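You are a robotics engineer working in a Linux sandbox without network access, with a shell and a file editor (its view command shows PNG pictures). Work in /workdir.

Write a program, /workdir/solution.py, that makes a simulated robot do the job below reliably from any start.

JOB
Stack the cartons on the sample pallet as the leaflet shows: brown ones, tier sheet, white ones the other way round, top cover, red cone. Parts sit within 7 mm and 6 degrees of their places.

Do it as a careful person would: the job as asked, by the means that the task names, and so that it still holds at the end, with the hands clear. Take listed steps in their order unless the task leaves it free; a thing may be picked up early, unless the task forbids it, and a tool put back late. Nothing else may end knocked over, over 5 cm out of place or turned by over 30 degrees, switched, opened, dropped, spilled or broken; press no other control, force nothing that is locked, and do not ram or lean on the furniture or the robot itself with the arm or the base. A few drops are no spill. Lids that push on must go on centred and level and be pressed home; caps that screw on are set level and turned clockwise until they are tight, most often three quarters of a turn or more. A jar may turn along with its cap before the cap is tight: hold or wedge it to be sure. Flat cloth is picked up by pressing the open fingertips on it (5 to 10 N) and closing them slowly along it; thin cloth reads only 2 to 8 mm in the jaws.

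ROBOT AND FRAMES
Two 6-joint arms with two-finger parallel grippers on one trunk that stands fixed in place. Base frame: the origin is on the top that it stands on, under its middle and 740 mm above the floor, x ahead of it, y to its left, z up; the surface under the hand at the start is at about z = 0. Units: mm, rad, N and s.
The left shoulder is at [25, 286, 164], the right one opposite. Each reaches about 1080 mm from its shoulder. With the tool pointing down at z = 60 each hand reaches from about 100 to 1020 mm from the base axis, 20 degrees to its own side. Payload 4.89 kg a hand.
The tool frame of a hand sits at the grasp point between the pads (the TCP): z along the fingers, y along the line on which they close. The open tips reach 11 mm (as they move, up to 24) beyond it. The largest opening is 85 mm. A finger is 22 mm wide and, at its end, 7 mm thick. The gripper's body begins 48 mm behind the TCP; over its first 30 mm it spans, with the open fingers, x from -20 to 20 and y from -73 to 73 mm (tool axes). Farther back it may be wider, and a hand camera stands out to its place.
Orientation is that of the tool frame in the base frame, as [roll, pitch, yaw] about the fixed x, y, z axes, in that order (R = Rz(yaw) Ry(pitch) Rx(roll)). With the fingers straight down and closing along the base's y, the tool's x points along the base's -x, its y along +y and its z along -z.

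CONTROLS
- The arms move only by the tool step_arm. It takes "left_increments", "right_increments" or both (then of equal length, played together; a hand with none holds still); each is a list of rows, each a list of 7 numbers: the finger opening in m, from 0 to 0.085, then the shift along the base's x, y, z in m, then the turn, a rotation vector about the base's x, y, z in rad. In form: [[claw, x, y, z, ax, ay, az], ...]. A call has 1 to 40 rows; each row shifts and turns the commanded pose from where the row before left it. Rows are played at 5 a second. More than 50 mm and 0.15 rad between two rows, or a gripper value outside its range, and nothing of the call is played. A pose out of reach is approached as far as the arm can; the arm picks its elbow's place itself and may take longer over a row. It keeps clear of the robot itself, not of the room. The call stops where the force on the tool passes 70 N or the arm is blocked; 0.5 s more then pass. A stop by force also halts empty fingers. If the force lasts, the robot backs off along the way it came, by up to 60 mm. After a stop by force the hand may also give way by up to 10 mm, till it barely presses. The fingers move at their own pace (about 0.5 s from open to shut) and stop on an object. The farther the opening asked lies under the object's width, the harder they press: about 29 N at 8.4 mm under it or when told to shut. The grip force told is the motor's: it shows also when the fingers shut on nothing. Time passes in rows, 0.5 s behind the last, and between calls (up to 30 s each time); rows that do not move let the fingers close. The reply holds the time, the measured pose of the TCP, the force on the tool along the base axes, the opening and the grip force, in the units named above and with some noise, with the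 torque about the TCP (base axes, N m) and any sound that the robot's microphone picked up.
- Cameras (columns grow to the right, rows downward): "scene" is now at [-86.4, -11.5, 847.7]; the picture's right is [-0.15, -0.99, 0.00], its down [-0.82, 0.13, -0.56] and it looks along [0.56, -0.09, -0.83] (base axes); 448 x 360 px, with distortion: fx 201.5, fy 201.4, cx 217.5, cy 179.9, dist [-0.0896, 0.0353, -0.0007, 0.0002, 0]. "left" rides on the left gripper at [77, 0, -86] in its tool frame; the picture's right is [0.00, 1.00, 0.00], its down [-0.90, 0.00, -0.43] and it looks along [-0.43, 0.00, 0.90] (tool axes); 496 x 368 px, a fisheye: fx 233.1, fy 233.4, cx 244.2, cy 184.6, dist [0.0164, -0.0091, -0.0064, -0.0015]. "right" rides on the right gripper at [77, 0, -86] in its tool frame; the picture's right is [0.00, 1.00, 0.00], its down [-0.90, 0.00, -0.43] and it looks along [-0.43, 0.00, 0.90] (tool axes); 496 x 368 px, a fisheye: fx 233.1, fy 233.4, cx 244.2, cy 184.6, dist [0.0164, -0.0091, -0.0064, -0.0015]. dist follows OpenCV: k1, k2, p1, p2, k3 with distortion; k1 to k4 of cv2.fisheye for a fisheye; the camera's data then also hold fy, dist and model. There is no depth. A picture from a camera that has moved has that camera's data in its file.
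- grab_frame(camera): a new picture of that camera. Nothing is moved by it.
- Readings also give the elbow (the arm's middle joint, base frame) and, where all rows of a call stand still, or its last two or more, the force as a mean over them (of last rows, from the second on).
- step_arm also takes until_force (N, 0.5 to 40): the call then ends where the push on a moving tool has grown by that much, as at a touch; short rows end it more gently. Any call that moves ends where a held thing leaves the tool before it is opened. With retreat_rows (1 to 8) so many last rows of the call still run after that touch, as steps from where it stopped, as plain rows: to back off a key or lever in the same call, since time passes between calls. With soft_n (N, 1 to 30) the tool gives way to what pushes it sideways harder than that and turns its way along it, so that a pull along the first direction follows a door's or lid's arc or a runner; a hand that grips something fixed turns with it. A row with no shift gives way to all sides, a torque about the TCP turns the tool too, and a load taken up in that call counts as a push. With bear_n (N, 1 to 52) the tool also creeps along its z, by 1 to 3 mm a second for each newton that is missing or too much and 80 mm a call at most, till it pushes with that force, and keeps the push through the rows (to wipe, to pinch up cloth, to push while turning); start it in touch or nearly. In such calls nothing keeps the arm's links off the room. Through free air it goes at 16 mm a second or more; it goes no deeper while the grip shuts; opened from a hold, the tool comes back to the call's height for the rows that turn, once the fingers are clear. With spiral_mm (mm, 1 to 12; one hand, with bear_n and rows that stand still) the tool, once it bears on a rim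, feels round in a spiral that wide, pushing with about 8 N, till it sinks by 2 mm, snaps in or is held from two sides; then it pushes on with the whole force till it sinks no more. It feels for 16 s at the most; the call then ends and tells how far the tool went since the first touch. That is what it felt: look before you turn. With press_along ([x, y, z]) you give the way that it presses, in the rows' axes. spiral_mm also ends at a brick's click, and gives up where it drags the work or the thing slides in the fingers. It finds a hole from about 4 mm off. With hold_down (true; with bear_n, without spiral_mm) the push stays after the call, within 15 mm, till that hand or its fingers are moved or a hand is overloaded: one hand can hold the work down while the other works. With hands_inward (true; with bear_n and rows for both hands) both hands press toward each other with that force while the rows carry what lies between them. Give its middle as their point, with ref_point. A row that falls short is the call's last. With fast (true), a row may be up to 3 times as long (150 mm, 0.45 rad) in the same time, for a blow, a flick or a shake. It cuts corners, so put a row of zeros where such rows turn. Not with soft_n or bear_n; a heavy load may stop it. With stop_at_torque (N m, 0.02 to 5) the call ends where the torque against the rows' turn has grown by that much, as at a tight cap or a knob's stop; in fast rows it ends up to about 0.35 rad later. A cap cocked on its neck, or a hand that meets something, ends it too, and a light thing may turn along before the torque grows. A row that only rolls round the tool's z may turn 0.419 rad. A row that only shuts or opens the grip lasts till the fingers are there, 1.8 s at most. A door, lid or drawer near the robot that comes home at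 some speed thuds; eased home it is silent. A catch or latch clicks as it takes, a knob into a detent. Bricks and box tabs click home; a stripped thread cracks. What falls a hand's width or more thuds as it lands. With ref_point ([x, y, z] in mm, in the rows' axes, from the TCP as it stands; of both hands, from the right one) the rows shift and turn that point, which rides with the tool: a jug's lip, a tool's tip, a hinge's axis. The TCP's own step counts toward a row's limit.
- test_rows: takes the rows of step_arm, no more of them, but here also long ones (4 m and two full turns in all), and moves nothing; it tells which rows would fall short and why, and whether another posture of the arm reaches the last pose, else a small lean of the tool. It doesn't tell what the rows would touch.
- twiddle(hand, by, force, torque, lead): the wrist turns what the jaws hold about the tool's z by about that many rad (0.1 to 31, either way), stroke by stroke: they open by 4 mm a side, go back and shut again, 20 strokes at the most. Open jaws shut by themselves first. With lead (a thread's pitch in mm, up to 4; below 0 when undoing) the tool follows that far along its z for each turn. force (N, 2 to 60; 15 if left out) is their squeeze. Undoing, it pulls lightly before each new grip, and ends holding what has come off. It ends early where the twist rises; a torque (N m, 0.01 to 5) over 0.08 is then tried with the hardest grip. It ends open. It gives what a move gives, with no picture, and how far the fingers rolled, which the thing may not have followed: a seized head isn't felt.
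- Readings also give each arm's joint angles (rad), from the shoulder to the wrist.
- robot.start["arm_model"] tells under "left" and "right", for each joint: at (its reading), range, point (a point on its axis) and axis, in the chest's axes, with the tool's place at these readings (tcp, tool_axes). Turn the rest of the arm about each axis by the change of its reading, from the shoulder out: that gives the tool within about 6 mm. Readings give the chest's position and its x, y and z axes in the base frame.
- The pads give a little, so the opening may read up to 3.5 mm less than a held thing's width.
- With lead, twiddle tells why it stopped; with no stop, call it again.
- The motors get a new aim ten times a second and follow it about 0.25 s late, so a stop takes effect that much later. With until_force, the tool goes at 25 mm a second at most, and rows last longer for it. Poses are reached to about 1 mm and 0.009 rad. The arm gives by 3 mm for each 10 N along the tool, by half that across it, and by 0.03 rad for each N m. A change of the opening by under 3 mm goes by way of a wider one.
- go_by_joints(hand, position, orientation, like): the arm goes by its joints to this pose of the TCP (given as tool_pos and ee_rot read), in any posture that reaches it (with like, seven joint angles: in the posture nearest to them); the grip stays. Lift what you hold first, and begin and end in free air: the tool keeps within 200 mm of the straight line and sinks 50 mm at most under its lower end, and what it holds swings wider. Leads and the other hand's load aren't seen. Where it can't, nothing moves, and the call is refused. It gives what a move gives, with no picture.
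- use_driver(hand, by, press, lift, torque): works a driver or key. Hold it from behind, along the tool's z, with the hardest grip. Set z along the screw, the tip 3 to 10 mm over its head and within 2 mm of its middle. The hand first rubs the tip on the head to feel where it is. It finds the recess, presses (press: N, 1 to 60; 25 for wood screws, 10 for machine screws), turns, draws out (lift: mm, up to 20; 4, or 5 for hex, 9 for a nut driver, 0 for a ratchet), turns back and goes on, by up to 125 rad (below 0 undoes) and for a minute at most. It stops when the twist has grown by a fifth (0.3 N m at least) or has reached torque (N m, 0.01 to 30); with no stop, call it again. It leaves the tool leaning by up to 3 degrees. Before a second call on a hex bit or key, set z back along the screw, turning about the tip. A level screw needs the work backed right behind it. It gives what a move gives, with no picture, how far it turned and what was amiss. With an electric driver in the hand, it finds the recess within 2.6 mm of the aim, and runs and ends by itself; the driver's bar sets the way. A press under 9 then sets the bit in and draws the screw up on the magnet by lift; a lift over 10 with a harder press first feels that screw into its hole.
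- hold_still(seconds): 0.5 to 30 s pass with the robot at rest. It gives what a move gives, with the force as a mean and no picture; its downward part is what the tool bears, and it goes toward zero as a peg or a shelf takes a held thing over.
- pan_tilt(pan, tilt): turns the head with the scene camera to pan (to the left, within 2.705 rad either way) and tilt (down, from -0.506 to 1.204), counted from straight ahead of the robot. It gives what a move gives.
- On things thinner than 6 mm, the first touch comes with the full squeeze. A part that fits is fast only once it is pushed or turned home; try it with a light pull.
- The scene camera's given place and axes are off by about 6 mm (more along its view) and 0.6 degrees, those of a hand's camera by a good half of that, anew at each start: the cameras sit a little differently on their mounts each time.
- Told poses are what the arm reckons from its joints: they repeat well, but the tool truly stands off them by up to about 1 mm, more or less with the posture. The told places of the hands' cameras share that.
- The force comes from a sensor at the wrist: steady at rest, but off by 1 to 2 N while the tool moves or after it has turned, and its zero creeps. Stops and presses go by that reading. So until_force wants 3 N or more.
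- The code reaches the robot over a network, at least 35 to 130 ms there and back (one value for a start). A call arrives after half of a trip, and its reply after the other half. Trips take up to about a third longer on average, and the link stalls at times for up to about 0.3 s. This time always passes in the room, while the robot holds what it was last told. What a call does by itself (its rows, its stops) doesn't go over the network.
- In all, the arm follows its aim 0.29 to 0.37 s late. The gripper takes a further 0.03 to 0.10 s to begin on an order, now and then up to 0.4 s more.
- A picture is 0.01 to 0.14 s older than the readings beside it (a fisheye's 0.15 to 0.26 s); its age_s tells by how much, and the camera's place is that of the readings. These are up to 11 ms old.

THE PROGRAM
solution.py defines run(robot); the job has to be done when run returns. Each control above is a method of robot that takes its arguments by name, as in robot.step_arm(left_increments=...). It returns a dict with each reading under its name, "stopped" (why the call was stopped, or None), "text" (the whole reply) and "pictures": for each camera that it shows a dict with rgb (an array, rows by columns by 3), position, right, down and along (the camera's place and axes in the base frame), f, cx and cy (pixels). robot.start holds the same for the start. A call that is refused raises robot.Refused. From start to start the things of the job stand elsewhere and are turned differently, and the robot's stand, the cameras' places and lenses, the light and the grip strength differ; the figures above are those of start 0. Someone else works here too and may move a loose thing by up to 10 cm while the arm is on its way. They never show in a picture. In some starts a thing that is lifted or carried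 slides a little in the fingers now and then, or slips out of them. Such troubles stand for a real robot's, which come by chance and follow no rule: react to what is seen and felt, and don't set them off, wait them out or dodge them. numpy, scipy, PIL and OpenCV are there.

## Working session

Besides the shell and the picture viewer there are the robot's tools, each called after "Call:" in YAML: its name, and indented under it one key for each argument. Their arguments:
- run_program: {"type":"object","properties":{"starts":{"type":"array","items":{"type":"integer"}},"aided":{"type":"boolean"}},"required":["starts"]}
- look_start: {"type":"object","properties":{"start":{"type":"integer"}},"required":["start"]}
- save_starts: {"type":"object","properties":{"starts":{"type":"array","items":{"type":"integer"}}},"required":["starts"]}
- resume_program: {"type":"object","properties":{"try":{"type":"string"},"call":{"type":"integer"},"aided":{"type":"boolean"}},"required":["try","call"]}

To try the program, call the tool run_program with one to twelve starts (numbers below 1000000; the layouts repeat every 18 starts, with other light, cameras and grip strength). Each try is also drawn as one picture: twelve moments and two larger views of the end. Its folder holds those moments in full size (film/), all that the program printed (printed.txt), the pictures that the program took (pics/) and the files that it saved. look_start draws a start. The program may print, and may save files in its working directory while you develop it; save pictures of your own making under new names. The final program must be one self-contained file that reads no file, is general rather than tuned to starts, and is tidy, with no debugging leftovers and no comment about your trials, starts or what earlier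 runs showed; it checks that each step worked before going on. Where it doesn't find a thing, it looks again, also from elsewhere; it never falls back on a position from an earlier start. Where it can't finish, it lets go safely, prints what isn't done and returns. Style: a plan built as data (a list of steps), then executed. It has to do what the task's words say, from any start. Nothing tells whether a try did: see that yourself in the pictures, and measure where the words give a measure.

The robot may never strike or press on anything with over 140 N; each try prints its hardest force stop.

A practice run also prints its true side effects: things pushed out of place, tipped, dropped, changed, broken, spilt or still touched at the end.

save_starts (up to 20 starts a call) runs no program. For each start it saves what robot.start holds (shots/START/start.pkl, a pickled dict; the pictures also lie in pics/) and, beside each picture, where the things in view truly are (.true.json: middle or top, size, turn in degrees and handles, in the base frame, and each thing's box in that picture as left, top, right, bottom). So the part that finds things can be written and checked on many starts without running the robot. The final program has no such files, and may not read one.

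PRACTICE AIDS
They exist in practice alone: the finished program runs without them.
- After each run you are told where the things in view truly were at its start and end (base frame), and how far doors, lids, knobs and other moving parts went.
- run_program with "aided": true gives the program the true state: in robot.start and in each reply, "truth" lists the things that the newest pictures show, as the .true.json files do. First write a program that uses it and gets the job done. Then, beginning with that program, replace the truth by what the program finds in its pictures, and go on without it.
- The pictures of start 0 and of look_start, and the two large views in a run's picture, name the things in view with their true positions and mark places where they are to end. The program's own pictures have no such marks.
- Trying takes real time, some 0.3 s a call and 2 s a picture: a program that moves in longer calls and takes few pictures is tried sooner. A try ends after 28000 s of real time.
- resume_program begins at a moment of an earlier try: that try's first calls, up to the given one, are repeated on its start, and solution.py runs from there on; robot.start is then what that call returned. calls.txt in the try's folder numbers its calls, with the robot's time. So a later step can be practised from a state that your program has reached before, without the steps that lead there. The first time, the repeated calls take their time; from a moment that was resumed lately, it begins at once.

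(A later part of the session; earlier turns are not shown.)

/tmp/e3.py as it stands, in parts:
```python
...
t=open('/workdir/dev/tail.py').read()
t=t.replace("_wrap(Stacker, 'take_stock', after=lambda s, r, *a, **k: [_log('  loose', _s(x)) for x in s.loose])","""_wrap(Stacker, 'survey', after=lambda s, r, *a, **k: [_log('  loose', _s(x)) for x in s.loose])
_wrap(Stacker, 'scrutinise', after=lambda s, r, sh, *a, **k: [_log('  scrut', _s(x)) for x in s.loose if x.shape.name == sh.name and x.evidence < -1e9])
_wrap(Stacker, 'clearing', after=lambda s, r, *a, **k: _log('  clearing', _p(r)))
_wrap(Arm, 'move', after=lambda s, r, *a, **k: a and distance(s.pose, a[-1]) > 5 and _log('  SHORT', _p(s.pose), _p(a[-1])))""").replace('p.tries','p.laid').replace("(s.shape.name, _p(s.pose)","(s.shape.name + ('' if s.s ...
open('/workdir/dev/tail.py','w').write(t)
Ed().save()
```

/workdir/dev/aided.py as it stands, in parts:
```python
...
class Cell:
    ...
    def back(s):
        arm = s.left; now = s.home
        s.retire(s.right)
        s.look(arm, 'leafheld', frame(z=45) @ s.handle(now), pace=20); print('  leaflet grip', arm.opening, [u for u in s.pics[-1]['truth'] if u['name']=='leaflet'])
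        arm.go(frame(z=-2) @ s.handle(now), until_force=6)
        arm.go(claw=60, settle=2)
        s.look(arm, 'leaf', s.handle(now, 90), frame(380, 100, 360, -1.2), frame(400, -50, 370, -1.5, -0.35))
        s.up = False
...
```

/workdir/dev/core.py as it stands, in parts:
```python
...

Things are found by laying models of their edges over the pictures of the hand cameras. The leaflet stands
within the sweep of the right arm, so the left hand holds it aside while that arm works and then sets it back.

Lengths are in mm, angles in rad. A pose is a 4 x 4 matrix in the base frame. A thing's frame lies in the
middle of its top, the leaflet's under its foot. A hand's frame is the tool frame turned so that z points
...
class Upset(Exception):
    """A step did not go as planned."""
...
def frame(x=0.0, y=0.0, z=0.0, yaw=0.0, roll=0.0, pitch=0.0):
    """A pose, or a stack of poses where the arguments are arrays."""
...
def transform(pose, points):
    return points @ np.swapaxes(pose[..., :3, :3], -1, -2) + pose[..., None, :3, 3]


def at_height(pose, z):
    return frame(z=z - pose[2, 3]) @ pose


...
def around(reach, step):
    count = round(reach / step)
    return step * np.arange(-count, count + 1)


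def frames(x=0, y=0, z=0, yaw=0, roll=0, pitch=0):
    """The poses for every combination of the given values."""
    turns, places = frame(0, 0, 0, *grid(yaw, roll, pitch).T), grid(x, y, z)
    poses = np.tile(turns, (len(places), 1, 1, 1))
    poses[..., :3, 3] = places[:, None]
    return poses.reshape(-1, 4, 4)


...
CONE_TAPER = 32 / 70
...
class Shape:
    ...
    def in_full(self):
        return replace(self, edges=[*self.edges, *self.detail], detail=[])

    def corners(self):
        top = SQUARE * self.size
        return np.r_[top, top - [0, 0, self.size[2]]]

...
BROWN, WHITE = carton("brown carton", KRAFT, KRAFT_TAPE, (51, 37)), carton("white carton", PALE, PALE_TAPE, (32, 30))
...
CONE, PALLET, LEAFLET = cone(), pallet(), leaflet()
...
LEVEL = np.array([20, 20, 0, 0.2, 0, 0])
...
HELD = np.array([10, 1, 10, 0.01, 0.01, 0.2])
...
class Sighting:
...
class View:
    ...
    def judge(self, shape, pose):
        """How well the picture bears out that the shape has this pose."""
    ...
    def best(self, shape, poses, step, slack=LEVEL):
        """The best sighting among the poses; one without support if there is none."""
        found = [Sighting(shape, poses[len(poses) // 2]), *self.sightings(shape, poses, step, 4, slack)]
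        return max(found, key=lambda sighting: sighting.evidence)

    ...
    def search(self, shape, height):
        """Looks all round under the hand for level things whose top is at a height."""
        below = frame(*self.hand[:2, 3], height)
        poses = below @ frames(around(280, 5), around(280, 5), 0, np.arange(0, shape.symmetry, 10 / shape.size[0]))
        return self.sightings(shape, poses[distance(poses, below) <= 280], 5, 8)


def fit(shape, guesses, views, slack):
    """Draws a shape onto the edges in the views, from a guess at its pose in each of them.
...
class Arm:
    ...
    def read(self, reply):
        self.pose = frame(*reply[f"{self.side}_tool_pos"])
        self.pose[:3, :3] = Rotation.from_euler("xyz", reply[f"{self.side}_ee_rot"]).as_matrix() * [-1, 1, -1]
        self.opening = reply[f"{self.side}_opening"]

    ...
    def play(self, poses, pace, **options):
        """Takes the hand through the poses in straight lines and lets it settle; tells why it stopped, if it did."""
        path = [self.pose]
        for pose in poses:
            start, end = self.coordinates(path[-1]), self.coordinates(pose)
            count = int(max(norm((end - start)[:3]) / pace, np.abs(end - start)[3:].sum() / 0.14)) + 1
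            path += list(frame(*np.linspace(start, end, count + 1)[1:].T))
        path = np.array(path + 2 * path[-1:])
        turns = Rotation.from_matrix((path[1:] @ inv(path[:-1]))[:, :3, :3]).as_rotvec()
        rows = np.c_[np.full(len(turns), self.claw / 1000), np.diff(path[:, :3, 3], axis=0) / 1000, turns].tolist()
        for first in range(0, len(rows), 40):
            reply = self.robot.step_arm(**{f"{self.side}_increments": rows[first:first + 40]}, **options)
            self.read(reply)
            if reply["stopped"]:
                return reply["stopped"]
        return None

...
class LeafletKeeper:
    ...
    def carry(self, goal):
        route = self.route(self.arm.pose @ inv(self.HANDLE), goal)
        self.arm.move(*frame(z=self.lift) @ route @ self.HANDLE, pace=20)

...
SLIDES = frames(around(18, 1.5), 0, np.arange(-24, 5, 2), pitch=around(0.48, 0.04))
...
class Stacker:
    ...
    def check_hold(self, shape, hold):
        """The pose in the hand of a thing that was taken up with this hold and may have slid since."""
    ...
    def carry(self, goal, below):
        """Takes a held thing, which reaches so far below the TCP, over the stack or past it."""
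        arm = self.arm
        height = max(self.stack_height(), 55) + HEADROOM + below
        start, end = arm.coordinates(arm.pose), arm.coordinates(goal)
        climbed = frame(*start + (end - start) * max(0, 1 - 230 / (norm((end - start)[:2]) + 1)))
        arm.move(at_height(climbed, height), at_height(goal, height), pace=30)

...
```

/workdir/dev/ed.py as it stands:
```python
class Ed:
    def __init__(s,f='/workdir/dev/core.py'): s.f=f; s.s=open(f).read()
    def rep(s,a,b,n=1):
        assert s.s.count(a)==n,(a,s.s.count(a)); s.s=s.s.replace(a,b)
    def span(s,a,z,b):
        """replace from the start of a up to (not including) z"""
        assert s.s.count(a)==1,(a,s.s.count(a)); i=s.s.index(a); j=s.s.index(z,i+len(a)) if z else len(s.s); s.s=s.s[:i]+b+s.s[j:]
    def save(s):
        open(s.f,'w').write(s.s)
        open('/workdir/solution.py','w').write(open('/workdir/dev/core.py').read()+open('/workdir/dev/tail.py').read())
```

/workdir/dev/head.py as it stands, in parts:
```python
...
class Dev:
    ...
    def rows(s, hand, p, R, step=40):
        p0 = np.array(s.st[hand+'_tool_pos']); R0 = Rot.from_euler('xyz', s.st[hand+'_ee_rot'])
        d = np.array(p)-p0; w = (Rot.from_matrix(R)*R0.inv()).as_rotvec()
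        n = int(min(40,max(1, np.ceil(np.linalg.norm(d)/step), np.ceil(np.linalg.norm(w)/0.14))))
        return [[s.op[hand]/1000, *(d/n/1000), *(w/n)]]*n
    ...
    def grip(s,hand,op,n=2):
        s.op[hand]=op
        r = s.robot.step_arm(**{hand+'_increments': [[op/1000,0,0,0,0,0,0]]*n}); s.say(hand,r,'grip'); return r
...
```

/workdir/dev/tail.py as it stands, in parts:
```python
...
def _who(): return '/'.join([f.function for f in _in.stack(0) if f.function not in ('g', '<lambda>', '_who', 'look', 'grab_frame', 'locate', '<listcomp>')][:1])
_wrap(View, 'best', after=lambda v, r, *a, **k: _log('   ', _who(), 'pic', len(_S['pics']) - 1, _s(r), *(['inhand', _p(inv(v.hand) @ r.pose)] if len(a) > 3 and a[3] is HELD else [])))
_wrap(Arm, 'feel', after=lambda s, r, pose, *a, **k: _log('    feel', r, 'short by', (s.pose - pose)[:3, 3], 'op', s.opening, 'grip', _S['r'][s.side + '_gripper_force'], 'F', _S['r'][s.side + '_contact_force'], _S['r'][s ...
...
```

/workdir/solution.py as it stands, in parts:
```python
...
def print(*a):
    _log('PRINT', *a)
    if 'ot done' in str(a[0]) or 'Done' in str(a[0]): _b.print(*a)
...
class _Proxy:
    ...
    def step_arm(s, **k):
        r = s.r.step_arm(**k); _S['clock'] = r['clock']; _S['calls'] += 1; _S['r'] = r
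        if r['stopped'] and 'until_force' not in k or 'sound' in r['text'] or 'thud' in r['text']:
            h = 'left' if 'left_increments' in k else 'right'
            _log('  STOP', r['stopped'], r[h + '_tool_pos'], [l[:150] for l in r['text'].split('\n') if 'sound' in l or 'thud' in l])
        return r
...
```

View /workdir/dev/t.png

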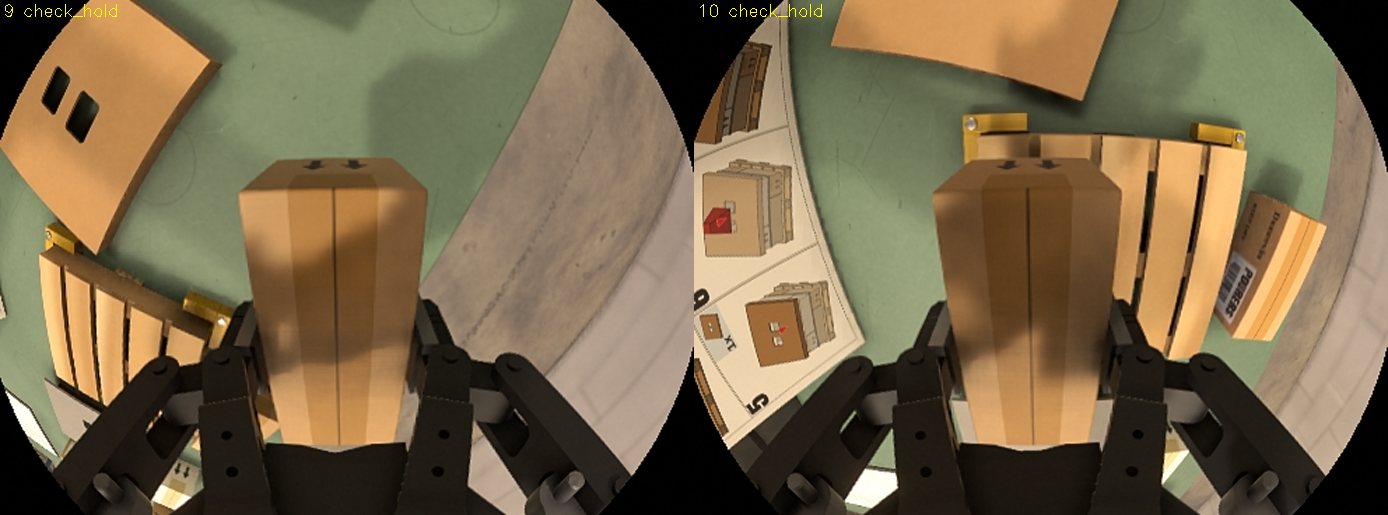

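```bash
cd /workdir; sed -i 's/len(a) > 3 and a\[3\] is HELD/len(a) > 4 and a[4] is HELD/' dev/tail.py; python - <<'E'
import sys; sys.path.insert(0,'/workdir/dev')
from ed import Ed
e=Ed()
e.rep('''    def sightings(self, shape, poses, step, count, slack=LEVEL):
''','''    def refine(self, shape, guess, slack):
        return self.judge(shape, fit(shape, [guess], [self], slack))

    def sightings(self, shape, poses, step, count, slack=LEVEL):
''')
e.rep("found.append(self.judge(shape, fit(shape, [guess], [self], slack)))","found.append(self.refine(shape, guess, slack))")
e.span("    def best(self, shape, poses, step, slack=LEVEL):","    def search(self, shape, height):",'''    def best(self, shape, expected, poses, step, slack=LEVEL):
        """The best sighting of a thing at its expected pose or at one of the others."""
        found = [self.refine(shape, expected, slack), *self.sightings(shape, poses, step, 4, slack)]
        return max(found, key=lambda seen: seen.evidence)

    def locate(self, shape, guess, reach):
        """Looks for a level thing near a pose."""
        return self.best(shape, guess, guess @ frames(around(reach, 2), around(reach, 2), 0, around(0.15, 0.03)), 2)

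''')
e.rep("            found = [views[-1].best(LEAFLET, poses, 5)]\n","            found = views[-1].sightings(LEAFLET, poses, 5, 4)\n")
e.rep("            seen = max(found, key=lambda seen: seen.support)\n","            seen = max(found, key=lambda seen: seen.support, default=Sighting(LEAFLET, None))\n")
e.rep('''        """The pose in the hand of a thing that was taken up with this hold and may have slid since."""''','''        """The pose in the hand of a thing that was last known to have this one and may have slid since."""''')
e.rep("return frame(z=(arm.opening - shape.grip.width) / CONE_TAPER) @ hold","return at_height(hold, (arm.opening - shape.grip.width) / CONE_TAPER - shape.grip.height)")
e.rep("view.best(shape.in_full(), view.hand @ SLIDES @ hold, 1.5, HELD)","view.best(shape.in_full(), view.hand @ hold, view.hand @ SLIDES @ hold, 1.5, HELD)")
e.rep('''        below = -transform(self.check_hold(shape, hold), shape.corners())[:, 2].min()
        self.carry(place @ inv(hold), below)
''','''        goal = place @ inv(hold)
        hold = self.check_hold(shape, hold)
        self.carry(goal, -transform(hold, shape.corners())[:, 2].min())
''')
e.rep('''            goal = place @ nudge @ inv(self.check_hold(shape, hold))
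''','''            hold = self.check_hold(shape, hold)
            goal = place @ nudge @ inv(hold)
''')
e.save()
E
awk 'length>120{print FILENAME": "FNR}' dev/core.py; python -m pyflakes dev/core.py 2>&1 | head; grep -h "check_hold.*\(sheet\|cover\)" runs/028_*/log.txt | sed 's/.*pic [0-9]* \([a-z]* [a-z]*\).*sup/\1/; s/ev.*ERR//; s/  */ /g' | head -24
```

```text
python3.13: No module named pyflakes
tier sheet 0.83 [ 0.2 -0.2 0.1 -0.1] tilt 0 inhand [-0.2 0.1 -6.4 -0. -0.2 -0.1]
tier sheet 0.84 [ 0.1 0.5 0.7 -0.1] tilt 0 inhand [ 0.1 0.2 -6.6 -0. -0.3 -0.1]
top cover 0.77 [ 0.2 -0.3 0.8 -0.5] tilt 0 inhand [-0.8 0. -6.9 0.3 -0.3 0.1]
top cover 0.83 [-1. -0.4 1.3 0.1] tilt 1 inhand [-1.3 -0.3 -9.4 0. 0. 0.2]
tier sheet 0.80 [-0.4 1. 0.6 0.1] tilt 0 inhand [-0.1 0.5 -6.1 -0. -0.1 -0.3]
tier sheet 0.78 [-0.3 1.1 0.6 0. ] tilt 0 inhand [ 0. 0.5 -5.8 -0.1 -0.2 -0.4]
top cover 0.72 [ 1.7 -0.1 0.6 -0.3] tilt 0 inhand [ 0.2 1. -5.9 0.2 -0. -0.3]
top cover 0.73 [1.1 0.8 1.2 0.2] tilt 0 inhand [ 1. 0.6 -5.8 -0. 0.4 -0.1]
tier sheet 0.73 [ 1.9 -0.9 1. 0. ] tilt 0 inhand [ 0.4 -0.1 -5.7 -0.3 -0.1 -0.1]
tier sheet 0.73 [ 2. -0.9 1.1 -0.6] tilt 1 inhand [ 0.5 0.2 -5.6 -0.2 -0.2 -0.4]
top cover 0.71 [ 0.2 -0.6 0.9 0.1] tilt 0 inhand [-0.3 0.2 -5.9 -0.2 0.5 -0.3]
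top cover 0.76 [-0.1 -0.5 1.4 0.4] tilt 1 inhand [-0.6 -0.5 -5.6 -0.2 0.5 -0.5]
tier sheet 0.75 [ 0. -0.6 0.6 0. ] tilt 0 inhand [-0.5 -0.4 -5.7 -0.1 0.1 -0. ]
tier sheet 0.79 [-0.3 -0.5 0.8 0.1] tilt 0 inhand [ -0.6 -0.6 -10.3 -0. 0.1 0. ]
top cover 0.75 [-1. -0.3 0.4 0.2] tilt 0 inhand [-0. -0.7 -5.9 -0. 0.6 -0.2]
top cover 0.76 [-0.5 0.3 0.9 -0.4] tilt 0 inhand [-0.2 -0.2 -5.8 -0.1 0.3 -0.4]
tier sheet 0.74 [-0.5 -0.4 0.4 -0.1] tilt 0 inhand [-0.5 -0.2 -6.4 0.1 -0.3 -0.1]
tier sheet 0.73 [-0.3 0.2 0.9 -0.2] tilt 0 inhand [-0.5 -0.2 -6.7 0. -0.3 0. ]
top cover 0.74 [ 0.8 -0.1 0.7 -0.1] tilt 0 inhand [-0.6 -0.1 -6.5 -0. 0.2 -0.1]
top cover 0.71 [0.5 0.4 1.2 0.4] tilt 0 inhand [-0.4 0.5 -6.1 0.1 0.1 0. ]
tier sheet 0.76 [-0. -0.2 0.7 -0.1] tilt 0 inhand [ 0.2 0.2 -6.2 0.3 -0. -0.2]
tier sheet 0.74 [-0.2 -0.1 1.3 0.3] tilt 0 inhand [ 0.2 0.3 -6.2 0.2 -0.1 -0.2]
top cover 0.75 [ 0.3 -0.5 1. -0.1] tilt 0 inhand [ 0.4 0.5 -6.3 -0. -0.3 0.1]
top cover 0.75 [-0.3 0.1 0.2 -0.3] tilt 0 inhand [-0.2 0.5 -6.1 0.1 0.2 0. ]
```

```bash
cd /workdir; python - <<'E'
import sys; sys.path.insert(0,'/workdir/dev')
from ed import Ed
e=Ed()
e.span("Things are found by laying","Lengths are in mm",'''make_plan lists the steps and Stacker executes them. Things are found by laying models of their edges over the
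pictures of the hand cameras, and each step is checked in the same way. A thing that has been moved, has slipped
or has toppled is looked for again and put right. The leaflet stands within the sweep of the right arm, so the
left hand holds it aside while that arm works and then sets it back.

''')
e.rep('''            reply = self.robot.step_arm(**{f"{self.side}_increments": rows[first:first + 40]}, **options)
''','''            try:
                reply = self.robot.step_arm(**{f"{self.side}_increments": rows[first:first + 40]}, **options)
            except self.robot.Refused as refusal:
                raise Upset(refusal) from refusal
''')
e.save()
import ast,re,collections
s=open('/workdir/dev/core.py').read(); t=ast.parse(s)
names=[n.name for n in ast.walk(t) if isinstance(n,(ast.FunctionDef,ast.ClassDef))]+[n.id for n in ast.walk(t) if isinstance(n,ast.Name) and isinstance(n.ctx,ast.Store)]+[n.attr for n in ast.walk(t) if isinstance(n,ast.Attribute) and isinstance(n.ctx,ast.Store)]+[a.arg for n in ast.walk(t) if isinstance(n,ast.arguments) for a in n.args]
print([n for n in set(names) if len(re.findall(r'\b'+n+r'\b',s))<2])
print(re.findall(r'.*\b(?:truth|trial|start \d|debug|open\()\b.*',s))
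E
sed -i 's/\btrials\b/jolted/g' dev/core.py; grep -n jolted dev/core.py; cp dev/core.py solution.py; cp dev/core.py dev/core_v3.py
```

```text
['__post_init__']
[]
458:        jolted = poses[:, None] @ frame(*jolts.T)
459:        merits = merit(jolted.reshape(-1, 4, 4), step).reshape(len(poses), -1)
460:        poses, merits = jolted[np.arange(len(poses)), merits.argmax(1)], merits.max(1)
```

Call:
run_program:
  starts: [104,105,106,107,108,109,110,111,112,113,114,115]

```text
start 104: the program ran to its end; ended at 730 s after 344 calls; force stops 0; side effects: none; picture: runs/029_start104/film.png
truly, at the start (base frame, mm): pourer carton middle [637.0, -296.0, 28.0], turned -178.0 degrees; pourer carton middle [610.0, 30.0, 28.0], turned -94.0 degrees; pourer carton middle [628.0, -649.0, 28.0], turned 155.0 degrees; pourer carton middle [667.0, -153.0, 28.0], turned -93.0 degrees; seal carton middle [655.0, 138.0, 28.0], turned 170.0 degrees; seal carton middle [629.0, -419.0, 28.0], turned 136.0 degrees; seal carton middle [558.0, 322.0, 28.0], turned 3.0 degrees; seal carton middle [512.0, -595.0, 28.0], turned -91.0 degrees; small tier sheet middle [465.0, -385.0, 20.0], turned 90.0 degrees; top cover middle [454.0, 75.0, 12.0], turned -171.0 degrees; warning cone middle [664.0, 246.0, 35.0], turned 9.0 degrees; sample pallet middle [520.0, -150.0, 18.0], turned 90.0 degrees; leaflet middle [199.0, -164.0, 133.0], turned 91.0 degrees
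truly, at the end (base frame, mm): pourer carton middle [463.0, -123.0, 64.0], turned -90.0 degrees; pourer carton middle [493.0, -206.0, 64.0], turned 180.0 degrees; seal carton middle [547.0, -207.0, 123.0], turned 180.0 degrees; seal carton middle [463.0, -177.0, 123.0], turned -90.0 degrees; seal carton middle [494.0, -94.0, 123.0], turned 0.0 degrees; small tier sheet middle [520.0, -150.0, 93.0], turned 90.0 degrees; top cover middle [521.0, -150.0, 142.0], turned -90.0 degrees; warning cone middle [520.0, -150.0, 188.0], turned 0.0 degrees
Upset: stopped in row 6 (left hand): the held thing left the tool; the commanded pose is now the measured one
Upset: stopped in row 6 (right hand): the held thing left the tool; the commanded pose is now the measured one
Upset: stopped in row 8 (right hand): the held thing left the tool; the commanded pose is now the measured one
Upset: stopped in row 6 (left hand): the held thing left the tool; the commanded pose is now the measured one
Done: the pallet is stacked.

start 105: the program ran to its end; ended at 541 s after 283 calls; force stops 0; side effects: none; picture: runs/029_start105/film.png
truly, at the start (base frame, mm): pourer carton middle [681.0, -271.0, 28.0], turned 107.0 degrees; pourer carton middle [675.0, -124.0, 28.0], turned 101.0 degrees; pourer carton middle [660.0, -402.0, 28.0], turned -170.0 degrees; pourer carton middle [686.0, 272.0, 28.0], turned -2.0 degrees; seal carton middle [624.0, 182.0, 28.0], turned 178.0 degrees; seal carton middle [663.0, -613.0, 28.0], turned 95.0 degrees; seal carton middle [573.0, 381.0, 28.0], turned -70.0 degrees; seal carton middle [411.0, -625.0, 28.0], turned -111.0 degrees; small tier sheet middle [465.0, -385.0, 20.0], turned 90.0 degrees; top cover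 middle [465.0, 85.0, 12.0], turned 90.0 degrees; warning cone middle [440.0, 291.0, 35.0], turned -76.0 degrees; sample pallet middle [520.0, -150.0, 18.0], turned 90.0 degrees
truly, at the end (base frame, mm): pourer carton middle [463.0, -123.0, 64.0], turned 90.0 degrees; pourer carton middle [494.0, -207.0, 64.0], turned -180.0 degrees; seal carton middle [547.0, -207.0, 123.0], turned 180.0 degrees; seal carton middle [494.0, -94.0, 123.0], turned 0.0 degrees; seal carton middle [464.0, -178.0, 123.0], turned 90.0 degrees; small tier sheet middle [520.0, -151.0, 93.0], turned 90.0 degrees; top cover middle [520.0, -150.0, 142.0], turned 90.0 degrees; warning cone middle [520.0, -151.0, 188.0], turned -90.0 degrees
Upset: the brown carton is not where it was
Done: the pallet is stacked.

start 106: the program ran to its end; ended at 493 s after 267 calls; force stops 0; side effects: none; picture: runs/029_start106/film.png
truly, at the start (base frame, mm): pourer carton middle [619.0, -319.0, 28.0], turned -179.0 degrees; pourer carton middle [716.0, -195.0, 28.0], turned -95.0 degrees; pourer carton middle [662.0, -388.0, 28.0], turned -177.0 degrees; pourer carton middle [674.0, -20.0, 28.0], turned 66.0 degrees; seal carton middle [649.0, 194.0, 28.0], turned -178.0 degrees; seal carton middle [699.0, -491.0, 28.0], turned 88.0 degrees; seal carton middle [594.0, 285.0, 28.0], turned -6.0 degrees; seal carton middle [475.0, -546.0, 28.0], turned -36.0 degrees; small tier sheet middle [465.0, -385.0, 20.0], turned 90.0 degrees; top cover middle [460.0, 112.0, 12.0], turned 27.0 degrees; warning cone middle [639.0, 95.0, 35.0], turned -106.0 degrees; sample pallet middle [520.0, -150.0, 18.0], turned 90.0 degrees; leaflet middle [195.0, -140.0, 133.0], turned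 88.0 degrees
truly, at the end (base frame, mm): pourer carton middle [494.0, -207.0, 64.0], turned -180.0 degrees; pourer carton middle [463.0, -124.0, 64.0], turned 90.0 degrees; seal carton middle [464.0, -178.0, 123.0], turned -90.0 degrees; seal carton middle [493.0, -93.0, 123.0], turned 0.0 degrees; seal carton middle [547.0, -208.0, 123.0], turned 0.0 degrees; small tier sheet middle [521.0, -151.0, 93.0], turned 90.0 degrees; top cover middle [519.0, -149.0, 142.0], turned 90.0 degrees; warning cone middle [520.0, -151.0, 188.0], turned -90.0 degrees
Done: the pallet is stacked.

start 107: the program ran to its end; ended at 438 s after 146 calls; force stops 0; side effects: none; picture: runs/029_start107/film.png
truly, at the start (base frame, mm): pourer carton middle [655.0, -330.0, 28.0], turned -63.0 degrees; pourer carton middle [666.0, 49.0, 28.0], turned -165.0 degrees; pourer carton middle [469.0, -611.0, 28.0], turned -46.0 degrees; pourer carton middle [672.0, -69.0, 28.0], turned -94.0 degrees; seal carton middle [649.0, 378.0, 28.0], turned -161.0 degrees; seal carton middle [652.0, -503.0, 28.0], turned -172.0 degrees; seal carton middle [658.0, 208.0, 28.0], turned -59.0 degrees; seal carton middle [682.0, -601.0, 28.0], turned 175.0 degrees; small tier sheet middle [465.0, -385.0, 20.0], turned 90.0 degrees; top cover middle [480.0, 81.0, 12.0], turned 179.0 degrees; warning cone middle [434.0, 243.0, 35.0], turned -52.0 degrees; sample pallet middle [520.0, -150.0, 18.0], turned 90.0 degrees; leaflet middle [238.0, -53.0, 133.0], turned 91.0 degrees
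truly, at the end (base frame, mm): pourer carton middle [655.0, -330.0, 28.0], turned -63.0 degrees; pourer carton middle [679.0, 108.0, 28.0], turned -164.0 degrees; pourer carton middle [469.0, -611.0, 28.0], turned -46.0 degrees; pourer carton middle [464.0, -122.0, 64.0], turned -90.0 degrees; seal carton middle [649.0, 378.0, 28.0], turned -161.0 degrees; seal carton middle [652.0, -503.0, 28.0], turned -172.0 degrees; seal carton middle [658.0, 208.0, 28.0], turned -59.0 degrees; seal carton middle [682.0, -601.0, 28.0], turned 175.0 degrees; small tier sheet middle [465.0, -385.0, 20.0], turned 90.0 degrees; top cover middle [480.0, 81.0, 12.0], turned 179.0 degrees; warning cone middle [434.0, 243.0, 35.0], turned -52.0 degrees
Upset: the brown carton is not where it was
Upset: the fingers met something at the brown carton
Upset: the fingers met something at the brown carton
Upset: the fingers met something at the brown carton
Upset: the fingers met something at the brown carton
Upset: the fingers met something at the brown carton
Not done: brown carton 2, brown carton 3, brown carton 4, tier sheet, white carton 1, white carton 2, white carton 3, white carton 4, top cover, red cone

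start 108: the program ran to its end; ended at 503 s after 267 calls; force stops 0; side effects: none; picture: runs/029_start108/film.png
truly, at the start (base frame, mm): pourer carton middle [681.0, -215.0, 28.0], turned -113.0 degrees; pourer carton middle [643.0, -36.0, 28.0], turned 169.0 degrees; pourer carton middle [632.0, -372.0, 28.0], turned -149.0 degrees; pourer carton middle [657.0, 75.0, 28.0], turned -177.0 degrees; seal carton middle [624.0, 147.0, 28.0], turned -1.0 degrees; seal carton middle [645.0, -499.0, 28.0], turned 44.0 degrees; seal carton middle [597.0, 301.0, 28.0], turned -150.0 degrees; seal carton middle [648.0, -663.0, 28.0], turned -131.0 degrees; small tier sheet middle [465.0, -435.0, 20.0], turned 90.0 degrees; top cover middle [392.0, 40.0, 12.0], turned 171.0 degrees; warning cone middle [350.0, 225.0, 35.0], turned -56.0 degrees; sample pallet middle [520.0, -200.0, 18.0], turned 90.0 degrees; leaflet middle [252.0, -318.0, 133.0], turned 94.0 degrees
truly, at the end (base frame, mm): pourer carton middle [463.0, -174.0, 64.0], turned 90.0 degrees; pourer carton middle [494.0, -257.0, 64.0], turned -180.0 degrees; seal carton middle [464.0, -227.0, 123.0], turned 90.0 degrees; seal carton middle [494.0, -144.0, 123.0], turned 180.0 degrees; seal carton middle [548.0, -257.0, 123.0], turned -180.0 degrees; small tier sheet middle [522.0, -200.0, 93.0], turned 90.0 degrees; top cover middle [520.0, -201.0, 142.0], turned -90.0 degrees; warning cone middle [520.0, -200.0, 188.0], turned 0.0 degrees; leaflet middle [249.0, -319.0, 133.0], turned 94.0 degrees
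Done: the pallet is stacked.

start 109: the program ran to its end; ended at 515 s after 267 calls; force stops 0; side effects: none; picture: runs/029_start109/film.png
truly, at the start (base frame, mm): pourer carton middle [667.0, -325.0, 28.0], turned 0.0 degrees; pourer carton middle [663.0, 9.0, 28.0], turned -175.0 degrees; pourer carton middle [636.0, -405.0, 28.0], turned -176.0 degrees; pourer carton middle [665.0, 96.0, 28.0], turned -173.0 degrees; seal carton middle [651.0, 184.0, 28.0], turned 177.0 degrees; seal carton middle [673.0, -137.0, 28.0], turned 95.0 degrees; seal carton middle [630.0, 358.0, 28.0], turned 124.0 degrees; seal carton middle [592.0, -565.0, 28.0], turned 170.0 degrees; small tier sheet middle [465.0, -385.0, 20.0], turned 90.0 degrees; top cover middle [385.0, 85.0, 12.0], turned 87.0 degrees; warning cone middle [475.0, 241.0, 35.0], turned -122.0 degrees; sample pallet middle [520.0, -150.0, 18.0], turned 90.0 degrees
truly, at the end (base frame, mm): pourer carton middle [463.0, -123.0, 64.0], turned 90.0 degrees; pourer carton middle [493.0, -207.0, 64.0], turned 180.0 degrees; seal carton middle [463.0, -178.0, 123.0], turned 90.0 degrees; seal carton middle [493.0, -94.0, 123.0], turned 180.0 degrees; seal carton middle [546.0, -207.0, 123.0], turned 180.0 degrees; small tier sheet middle [520.0, -151.0, 93.0], turned 90.0 degrees; top cover middle [520.0, -150.0, 142.0], turned 90.0 degrees; warning cone middle [520.0, -151.0, 188.0], turned -90.0 degrees; leaflet middle [230.0, -237.0, 133.0], turned 88.0 degrees
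Done: the pallet is stacked.

start 110: the program ran to its end; ended at 506 s after 267 calls; force stops 0; side effects: none; picture: runs/029_start110/film.png
truly, at the start (base frame, mm): pourer carton middle [659.0, -305.0, 28.0], turned -5.0 degrees; pourer carton middle [682.0, -15.0, 28.0], turned 79.0 degrees; pourer carton middle [647.0, -414.0, 28.0], turned 105.0 degrees; pourer carton middle [640.0, 91.0, 28.0], turned -174.0 degrees; seal carton middle [633.0, 190.0, 28.0], turned -177.0 degrees; seal carton middle [508.0, -577.0, 28.0], turned 137.0 degrees; seal carton middle [444.0, 342.0, 28.0], turned 25.0 degrees; seal carton middle [626.0, -610.0, 28.0], turned 80.0 degrees; small tier sheet middle [465.0, -385.0, 20.0], turned 90.0 degrees; top cover middle [465.0, 85.0, 12.0], turned 90.0 degrees; warning cone middle [452.0, 230.0, 35.0], turned 13.0 degrees; sample pallet middle [520.0, -150.0, 18.0], turned 90.0 degrees; leaflet middle [222.0, -122.0, 133.0], turned 102.0 degrees
truly, at the end (base frame, mm): pourer carton middle [463.0, -123.0, 64.0], turned 90.0 degrees; pourer carton middle [493.0, -206.0, 64.0], turned -180.0 degrees; seal carton middle [464.0, -177.0, 123.0], turned -90.0 degrees; seal carton middle [493.0, -94.0, 123.0], turned 0.0 degrees; seal carton middle [546.0, -207.0, 123.0], turned 180.0 degrees; small tier sheet middle [520.0, -150.0, 93.0], turned 90.0 degrees; top cover middle [521.0, -151.0, 142.0], turned 90.0 degrees; warning cone middle [519.0, -149.0, 188.0], turned 0.0 degrees
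Done: the pallet is stacked.

start 111: the program ran to its end; ended at 497 s after 267 calls; force stops 0; side effects: none; picture: runs/029_start111/film.png
truly, at the start (base frame, mm): pourer carton middle [685.0, -240.0, 28.0], turned -48.0 degrees; pourer carton middle [643.0, 29.0, 28.0], turned -13.0 degrees; pourer carton middle [637.0, -376.0, 28.0], turned 150.0 degrees; pourer carton middle [606.0, 127.0, 28.0], turned 8.0 degrees; seal carton middle [631.0, 344.0, 28.0], turned 175.0 degrees; seal carton middle [664.0, -500.0, 28.0], turned -168.0 degrees; seal carton middle [652.0, 241.0, 28.0], turned -175.0 degrees; seal carton middle [602.0, -647.0, 28.0], turned 28.0 degrees; small tier sheet middle [465.0, -385.0, 20.0], turned 90.0 degrees; top cover middle [357.0, 115.0, 12.0], turned 180.0 degrees; warning cone middle [423.0, 290.0, 35.0], turned -151.0 degrees; sample pallet middle [520.0, -150.0, 18.0], turned 90.0 degrees; leaflet middle [243.0, -233.0, 133.0], turned 89.0 degrees
truly, at the end (base frame, mm): pourer carton middle [463.0, -124.0, 64.0], turned -90.0 degrees; pourer carton middle [493.0, -207.0, 64.0], turned 180.0 degrees; seal carton middle [493.0, -94.0, 123.0], turned -180.0 degrees; seal carton middle [463.0, -178.0, 123.0], turned -90.0 degrees; seal carton middle [546.0, -207.0, 123.0], turned 0.0 degrees; small tier sheet middle [520.0, -150.0, 93.0], turned 90.0 degrees; top cover middle [520.0, -150.0, 142.0], turned -90.0 degrees; warning cone middle [519.0, -150.0, 188.0], turned -180.0 degrees; leaflet middle [241.0, -234.0, 133.0], turned 89.0 degrees
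Done: the pallet is stacked.

start 112: the program ran to its end; ended at 593 s after 303 calls; force stops 0; side effects: none; picture: runs/029_start112/film.png
truly, at the start (base frame, mm): pourer carton middle [687.0, -218.0, 28.0], turned 74.0 degrees; pourer carton middle [681.0, -49.0, 28.0], turned 116.0 degrees; pourer carton middle [666.0, -409.0, 28.0], turned -148.0 degrees; pourer carton middle [612.0, 105.0, 28.0], turned -126.0 degrees; seal carton middle [625.0, 300.0, 28.0], turned 160.0 degrees; seal carton middle [499.0, -620.0, 28.0], turned -2.0 degrees; seal carton middle [352.0, 295.0, 28.0], turned -84.0 degrees; seal carton middle [627.0, -544.0, 28.0], turned 63.0 degrees; small tier sheet middle [465.0, -385.0, 20.0], turned 90.0 degrees; top cover middle [426.0, 92.0, 12.0], turned 11.0 degrees; warning cone middle [484.0, 304.0, 35.0], turned 102.0 degrees; sample pallet middle [520.0, -150.0, 18.0], turned 90.0 degrees
truly, at the end (base frame, mm): pourer carton middle [463.0, -124.0, 64.0], turned 90.0 degrees; pourer carton middle [494.0, -207.0, 64.0], turned -180.0 degrees; seal carton middle [548.0, -207.0, 123.0], turned 0.0 degrees; seal carton middle [493.0, -93.0, 123.0], turned 0.0 degrees; seal carton middle [464.0, -177.0, 123.0], turned 90.0 degrees; small tier sheet middle [522.0, -150.0, 93.0], turned 90.0 degrees; top cover middle [521.0, -150.0, 142.0], turned 90.0 degrees; warning cone middle [520.0, -149.0, 188.0], turned 89.0 degrees
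Upset: the brown carton is not where it was
Upset: stopped in row 6 (right hand): the held thing left the tool; the commanded pose is now the measured one
Done: the pallet is stacked.

start 113: the program ran to its end; ended at 489 s after 267 calls; force stops 0; side effects: none; picture: runs/029_start113/film.png
truly, at the start (base frame, mm): pourer carton middle [676.0, -309.0, 28.0], turned -178.0 degrees; pourer carton middle [632.0, 17.0, 28.0], turned 24.0 degrees; pourer carton middle [669.0, -396.0, 28.0], turned -180.0 degrees; pourer carton middle [691.0, -166.0, 28.0], turned 78.0 degrees; seal carton middle [628.0, 130.0, 28.0], turned -176.0 degrees; seal carton middle [671.0, -486.0, 28.0], turned 168.0 degrees; seal carton middle [631.0, 257.0, 28.0], turned -151.0 degrees; seal carton middle [573.0, -595.0, 28.0], turned 1.0 degrees; small tier sheet middle [465.0, -385.0, 20.0], turned 90.0 degrees; top cover middle [438.0, 76.0, 12.0], turned 93.0 degrees; warning cone middle [501.0, 219.0, 35.0], turned 158.0 degrees; sample pallet middle [520.0, -150.0, 18.0], turned 90.0 degrees
truly, at the end (base frame, mm): pourer carton middle [463.0, -123.0, 64.0], turned -90.0 degrees; pourer carton middle [492.0, -206.0, 64.0], turned -180.0 degrees; seal carton middle [464.0, -177.0, 123.0], turned -90.0 degrees; seal carton middle [547.0, -206.0, 123.0], turned -180.0 degrees; seal carton middle [494.0, -93.0, 123.0], turned 180.0 degrees; small tier sheet middle [520.0, -150.0, 93.0], turned 90.0 degrees; top cover middle [521.0, -150.0, 142.0], turned 90.0 degrees; warning cone middle [519.0, -150.0, 188.0], turned 180.0 degrees
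Done: the pallet is stacked.

start 114: the program ran to its end; ended at 605 s after 308 calls; force stops 0; side effects: none; picture: runs/029_start114/film.png
truly, at the start (base frame, mm): pourer carton middle [696.0, -129.0, 28.0], turned 0.0 degrees; pourer carton middle [663.0, 23.0, 28.0], turned 179.0 degrees; pourer carton middle [668.0, -325.0, 28.0], turned -164.0 degrees; pourer carton middle [678.0, 100.0, 28.0], turned -6.0 degrees; seal carton middle [656.0, 199.0, 28.0], turned 17.0 degrees; seal carton middle [517.0, -582.0, 28.0], turned 16.0 degrees; seal carton middle [652.0, 343.0, 28.0], turned -74.0 degrees; seal carton middle [654.0, -547.0, 28.0], turned 162.0 degrees; small tier sheet middle [465.0, -385.0, 20.0], turned 90.0 degrees; top cover middle [436.0, 130.0, 12.0], turned 133.0 degrees; warning cone middle [534.0, 342.0, 35.0], turned 149.0 degrees; sample pallet middle [520.0, -150.0, 18.0], turned 90.0 degrees; leaflet middle [247.0, -252.0, 133.0], turned 86.0 degrees
truly, at the end (base frame, mm): pourer carton middle [463.0, -123.0, 64.0], turned 90.0 degrees; pourer carton middle [492.0, -207.0, 64.0], turned -180.0 degrees; seal carton middle [545.0, -207.0, 123.0], turned 0.0 degrees; seal carton middle [493.0, -93.0, 123.0], turned 0.0 degrees; seal carton middle [463.0, -178.0, 123.0], turned -90.0 degrees; small tier sheet middle [519.0, -150.0, 93.0], turned 90.0 degrees; top cover middle [520.0, -150.0, 142.0], turned 90.0 degrees; warning cone middle [521.0, -150.0, 188.0], turned 180.0 degrees; leaflet middle [247.0, -251.0, 133.0], turned 86.0 degrees
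Upset: stopped in row 10 (right hand): the held thing left the tool; the commanded pose is now the measured one
Upset: stopped in row 15 (left hand): the held thing left the tool; the commanded pose is now the measured one
Done: the pallet is stacked.

start 115: the program ran to its end; ended at 549 s after 290 calls; force stops 0; side effects: none; picture: runs/029_start115/film.png
truly, at the start (base frame, mm): pourer carton middle [460.0, -594.0, 28.0], turned -56.0 degrees; pourer carton middle [675.0, -54.0, 28.0], turned -71.0 degrees; pourer carton middle [659.0, -379.0, 28.0], turned -160.0 degrees; pourer carton middle [668.0, 66.0, 28.0], turned -176.0 degrees; seal carton middle [635.0, 184.0, 28.0], turned -168.0 degrees; seal carton middle [640.0, -500.0, 28.0], turned 176.0 degrees; seal carton middle [605.0, 344.0, 28.0], turned -110.0 degrees; seal carton middle [615.0, -658.0, 28.0], turned -64.0 degrees; small tier sheet middle [465.0, -385.0, 20.0], turned 90.0 degrees; top cover middle [433.0, 77.0, 12.0], turned 35.0 degrees; warning cone middle [359.0, 277.0, 35.0], turned 168.0 degrees; sample pallet middle [520.0, -150.0, 18.0], turned 90.0 degrees; leaflet middle [175.0, -81.0, 133.0], turned 96.0 degrees
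truly, at the end (base frame, mm): pourer carton middle [493.0, -208.0, 64.0], turned 0.0 degrees; pourer carton middle [463.0, -123.0, 64.0], turned -90.0 degrees; seal carton middle [463.0, -177.0, 123.0], turned -90.0 degrees; seal carton middle [494.0, -93.0, 123.0], turned 180.0 degrees; seal carton middle [547.0, -207.0, 123.0], turned 0.0 degrees; small tier sheet middle [519.0, -150.0, 93.0], turned 90.0 degrees; top cover middle [520.0, -150.0, 142.0], turned 90.0 degrees; warning cone middle [519.0, -150.0, 188.0], turned 180.0 degrees
Upset: stopped in row 7 (left hand): the held thing left the tool; the commanded pose is now the measured one
Done: the pallet is stacked.
```

```bash
cd /workdir; ls runs/029_start107/pics | wc -l; ls runs/029_start107/pics | head -60 | tr '\n' ' '; sed -n 38,75p runs/029_start107/calls.txt | tr '\n' ';'
```

```text
102
000_left.json 000_left.png 000_right.json 000_right.png 000_scene.json 000_scene.png 006_left.json 006_left.png 009_left.json 009_left.png 011_left.json 011_left.png 014_left.json 014_left.png 016_left.json 016_left.png 019_left.json 019_left.png 022_left.json 022_left.png 026_left.json 026_left.png 029_left.json 029_left.png 036_left.json 036_left.png 040_left.json 040_left.png 047_left.json 047_left.png 051_left.json 051_left.png 054_left.json 054_left.png 059_left.json 059_left.png 063_left.json 063_left.png 065_left.json 065_left.png 068_left.json 068_left.png 072_left.json 072_left.png 074_left.json 074_left.png 081_left.json 081_left.png 085_left.json 085_left.png 087_left.json 087_left.png 089_left.json 089_left.png 093_left.json 093_left.png 095_left.json 095_left.png 102_left.json 102_left.png 38 98.1 s step_arm;39 102.2 s step_arm;40 102.3 s grab_frame;41 104.0 s step_arm;42 104.1 s grab_frame;43 106.0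 s step_arm;44 107.3 s step_arm;45 109.7 s step_arm;46 109.8 s grab_frame;47 111.4 s step_arm;48 115.9 s step_arm;49 116.0 s grab_frame;50 119.6 s step_arm;51 119.7 s grab_frame;52 123.3 s step_arm;53 123.3 s grab_frame;54 152.4 s step_arm;55 155.1 s step_arm;56 155.2 s grab_frame;57 157.1 s step_arm;58 157.2 s grab_frame;59 158.9 s step_arm;60 160.6 s step_arm;61 162.6 s step_arm;62 163.9 s step_arm;63 166.7 s step_arm;64 166.8 s grab_frame;65 168.4 s step_arm;66 172.8 s step_arm;67 172.8 s grab_frame;68 176.4 s step_arm;69 176.5 s grab_frame;70 180.1 s step_arm;71 180.1 s grab_frame;72 207.5 s step_arm;73 210.4 s step_arm;74 210.5 s grab_frame;75 212.3 s step_arm;
```

View /workdir/runs/029_start107/film.png

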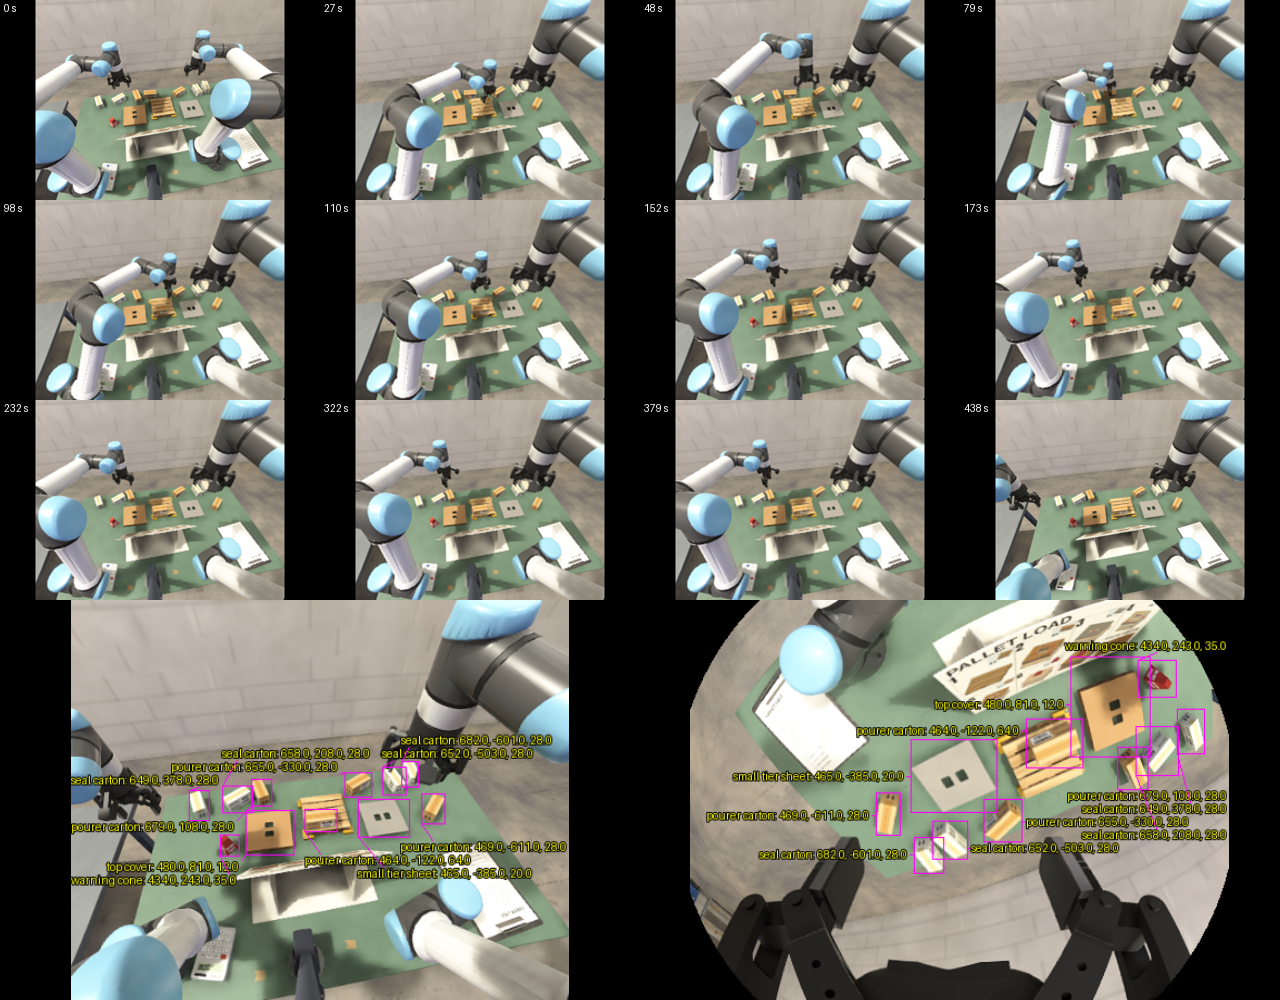

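```bash
cd /workdir; python - <<'E'
import cv2,numpy as np
ims=[cv2.resize(cv2.imread(f'runs/029_start107/pics/{n}_left.png'),None,fx=1.4,fy=1.4,interpolation=cv2.INTER_CUBIC) for n in ('072','074')]
cv2.imwrite('dev/t.png',np.hstack(ims))
import sys; sys.path.insert(0,'dev')
from core import *
b=frame(679,108,55,np.radians(16)); w=frame(658,208,55,np.radians(-59))
print(transform(inv(b)@w,WHITE.corners()[:4]).round(1))
E
```

```text
[[ 45.8  55.3   0. ]
 [ 17.3 161.5   0. ]
 [-31.  148.6   0. ]
 [ -2.5  42.3   0. ]]
```

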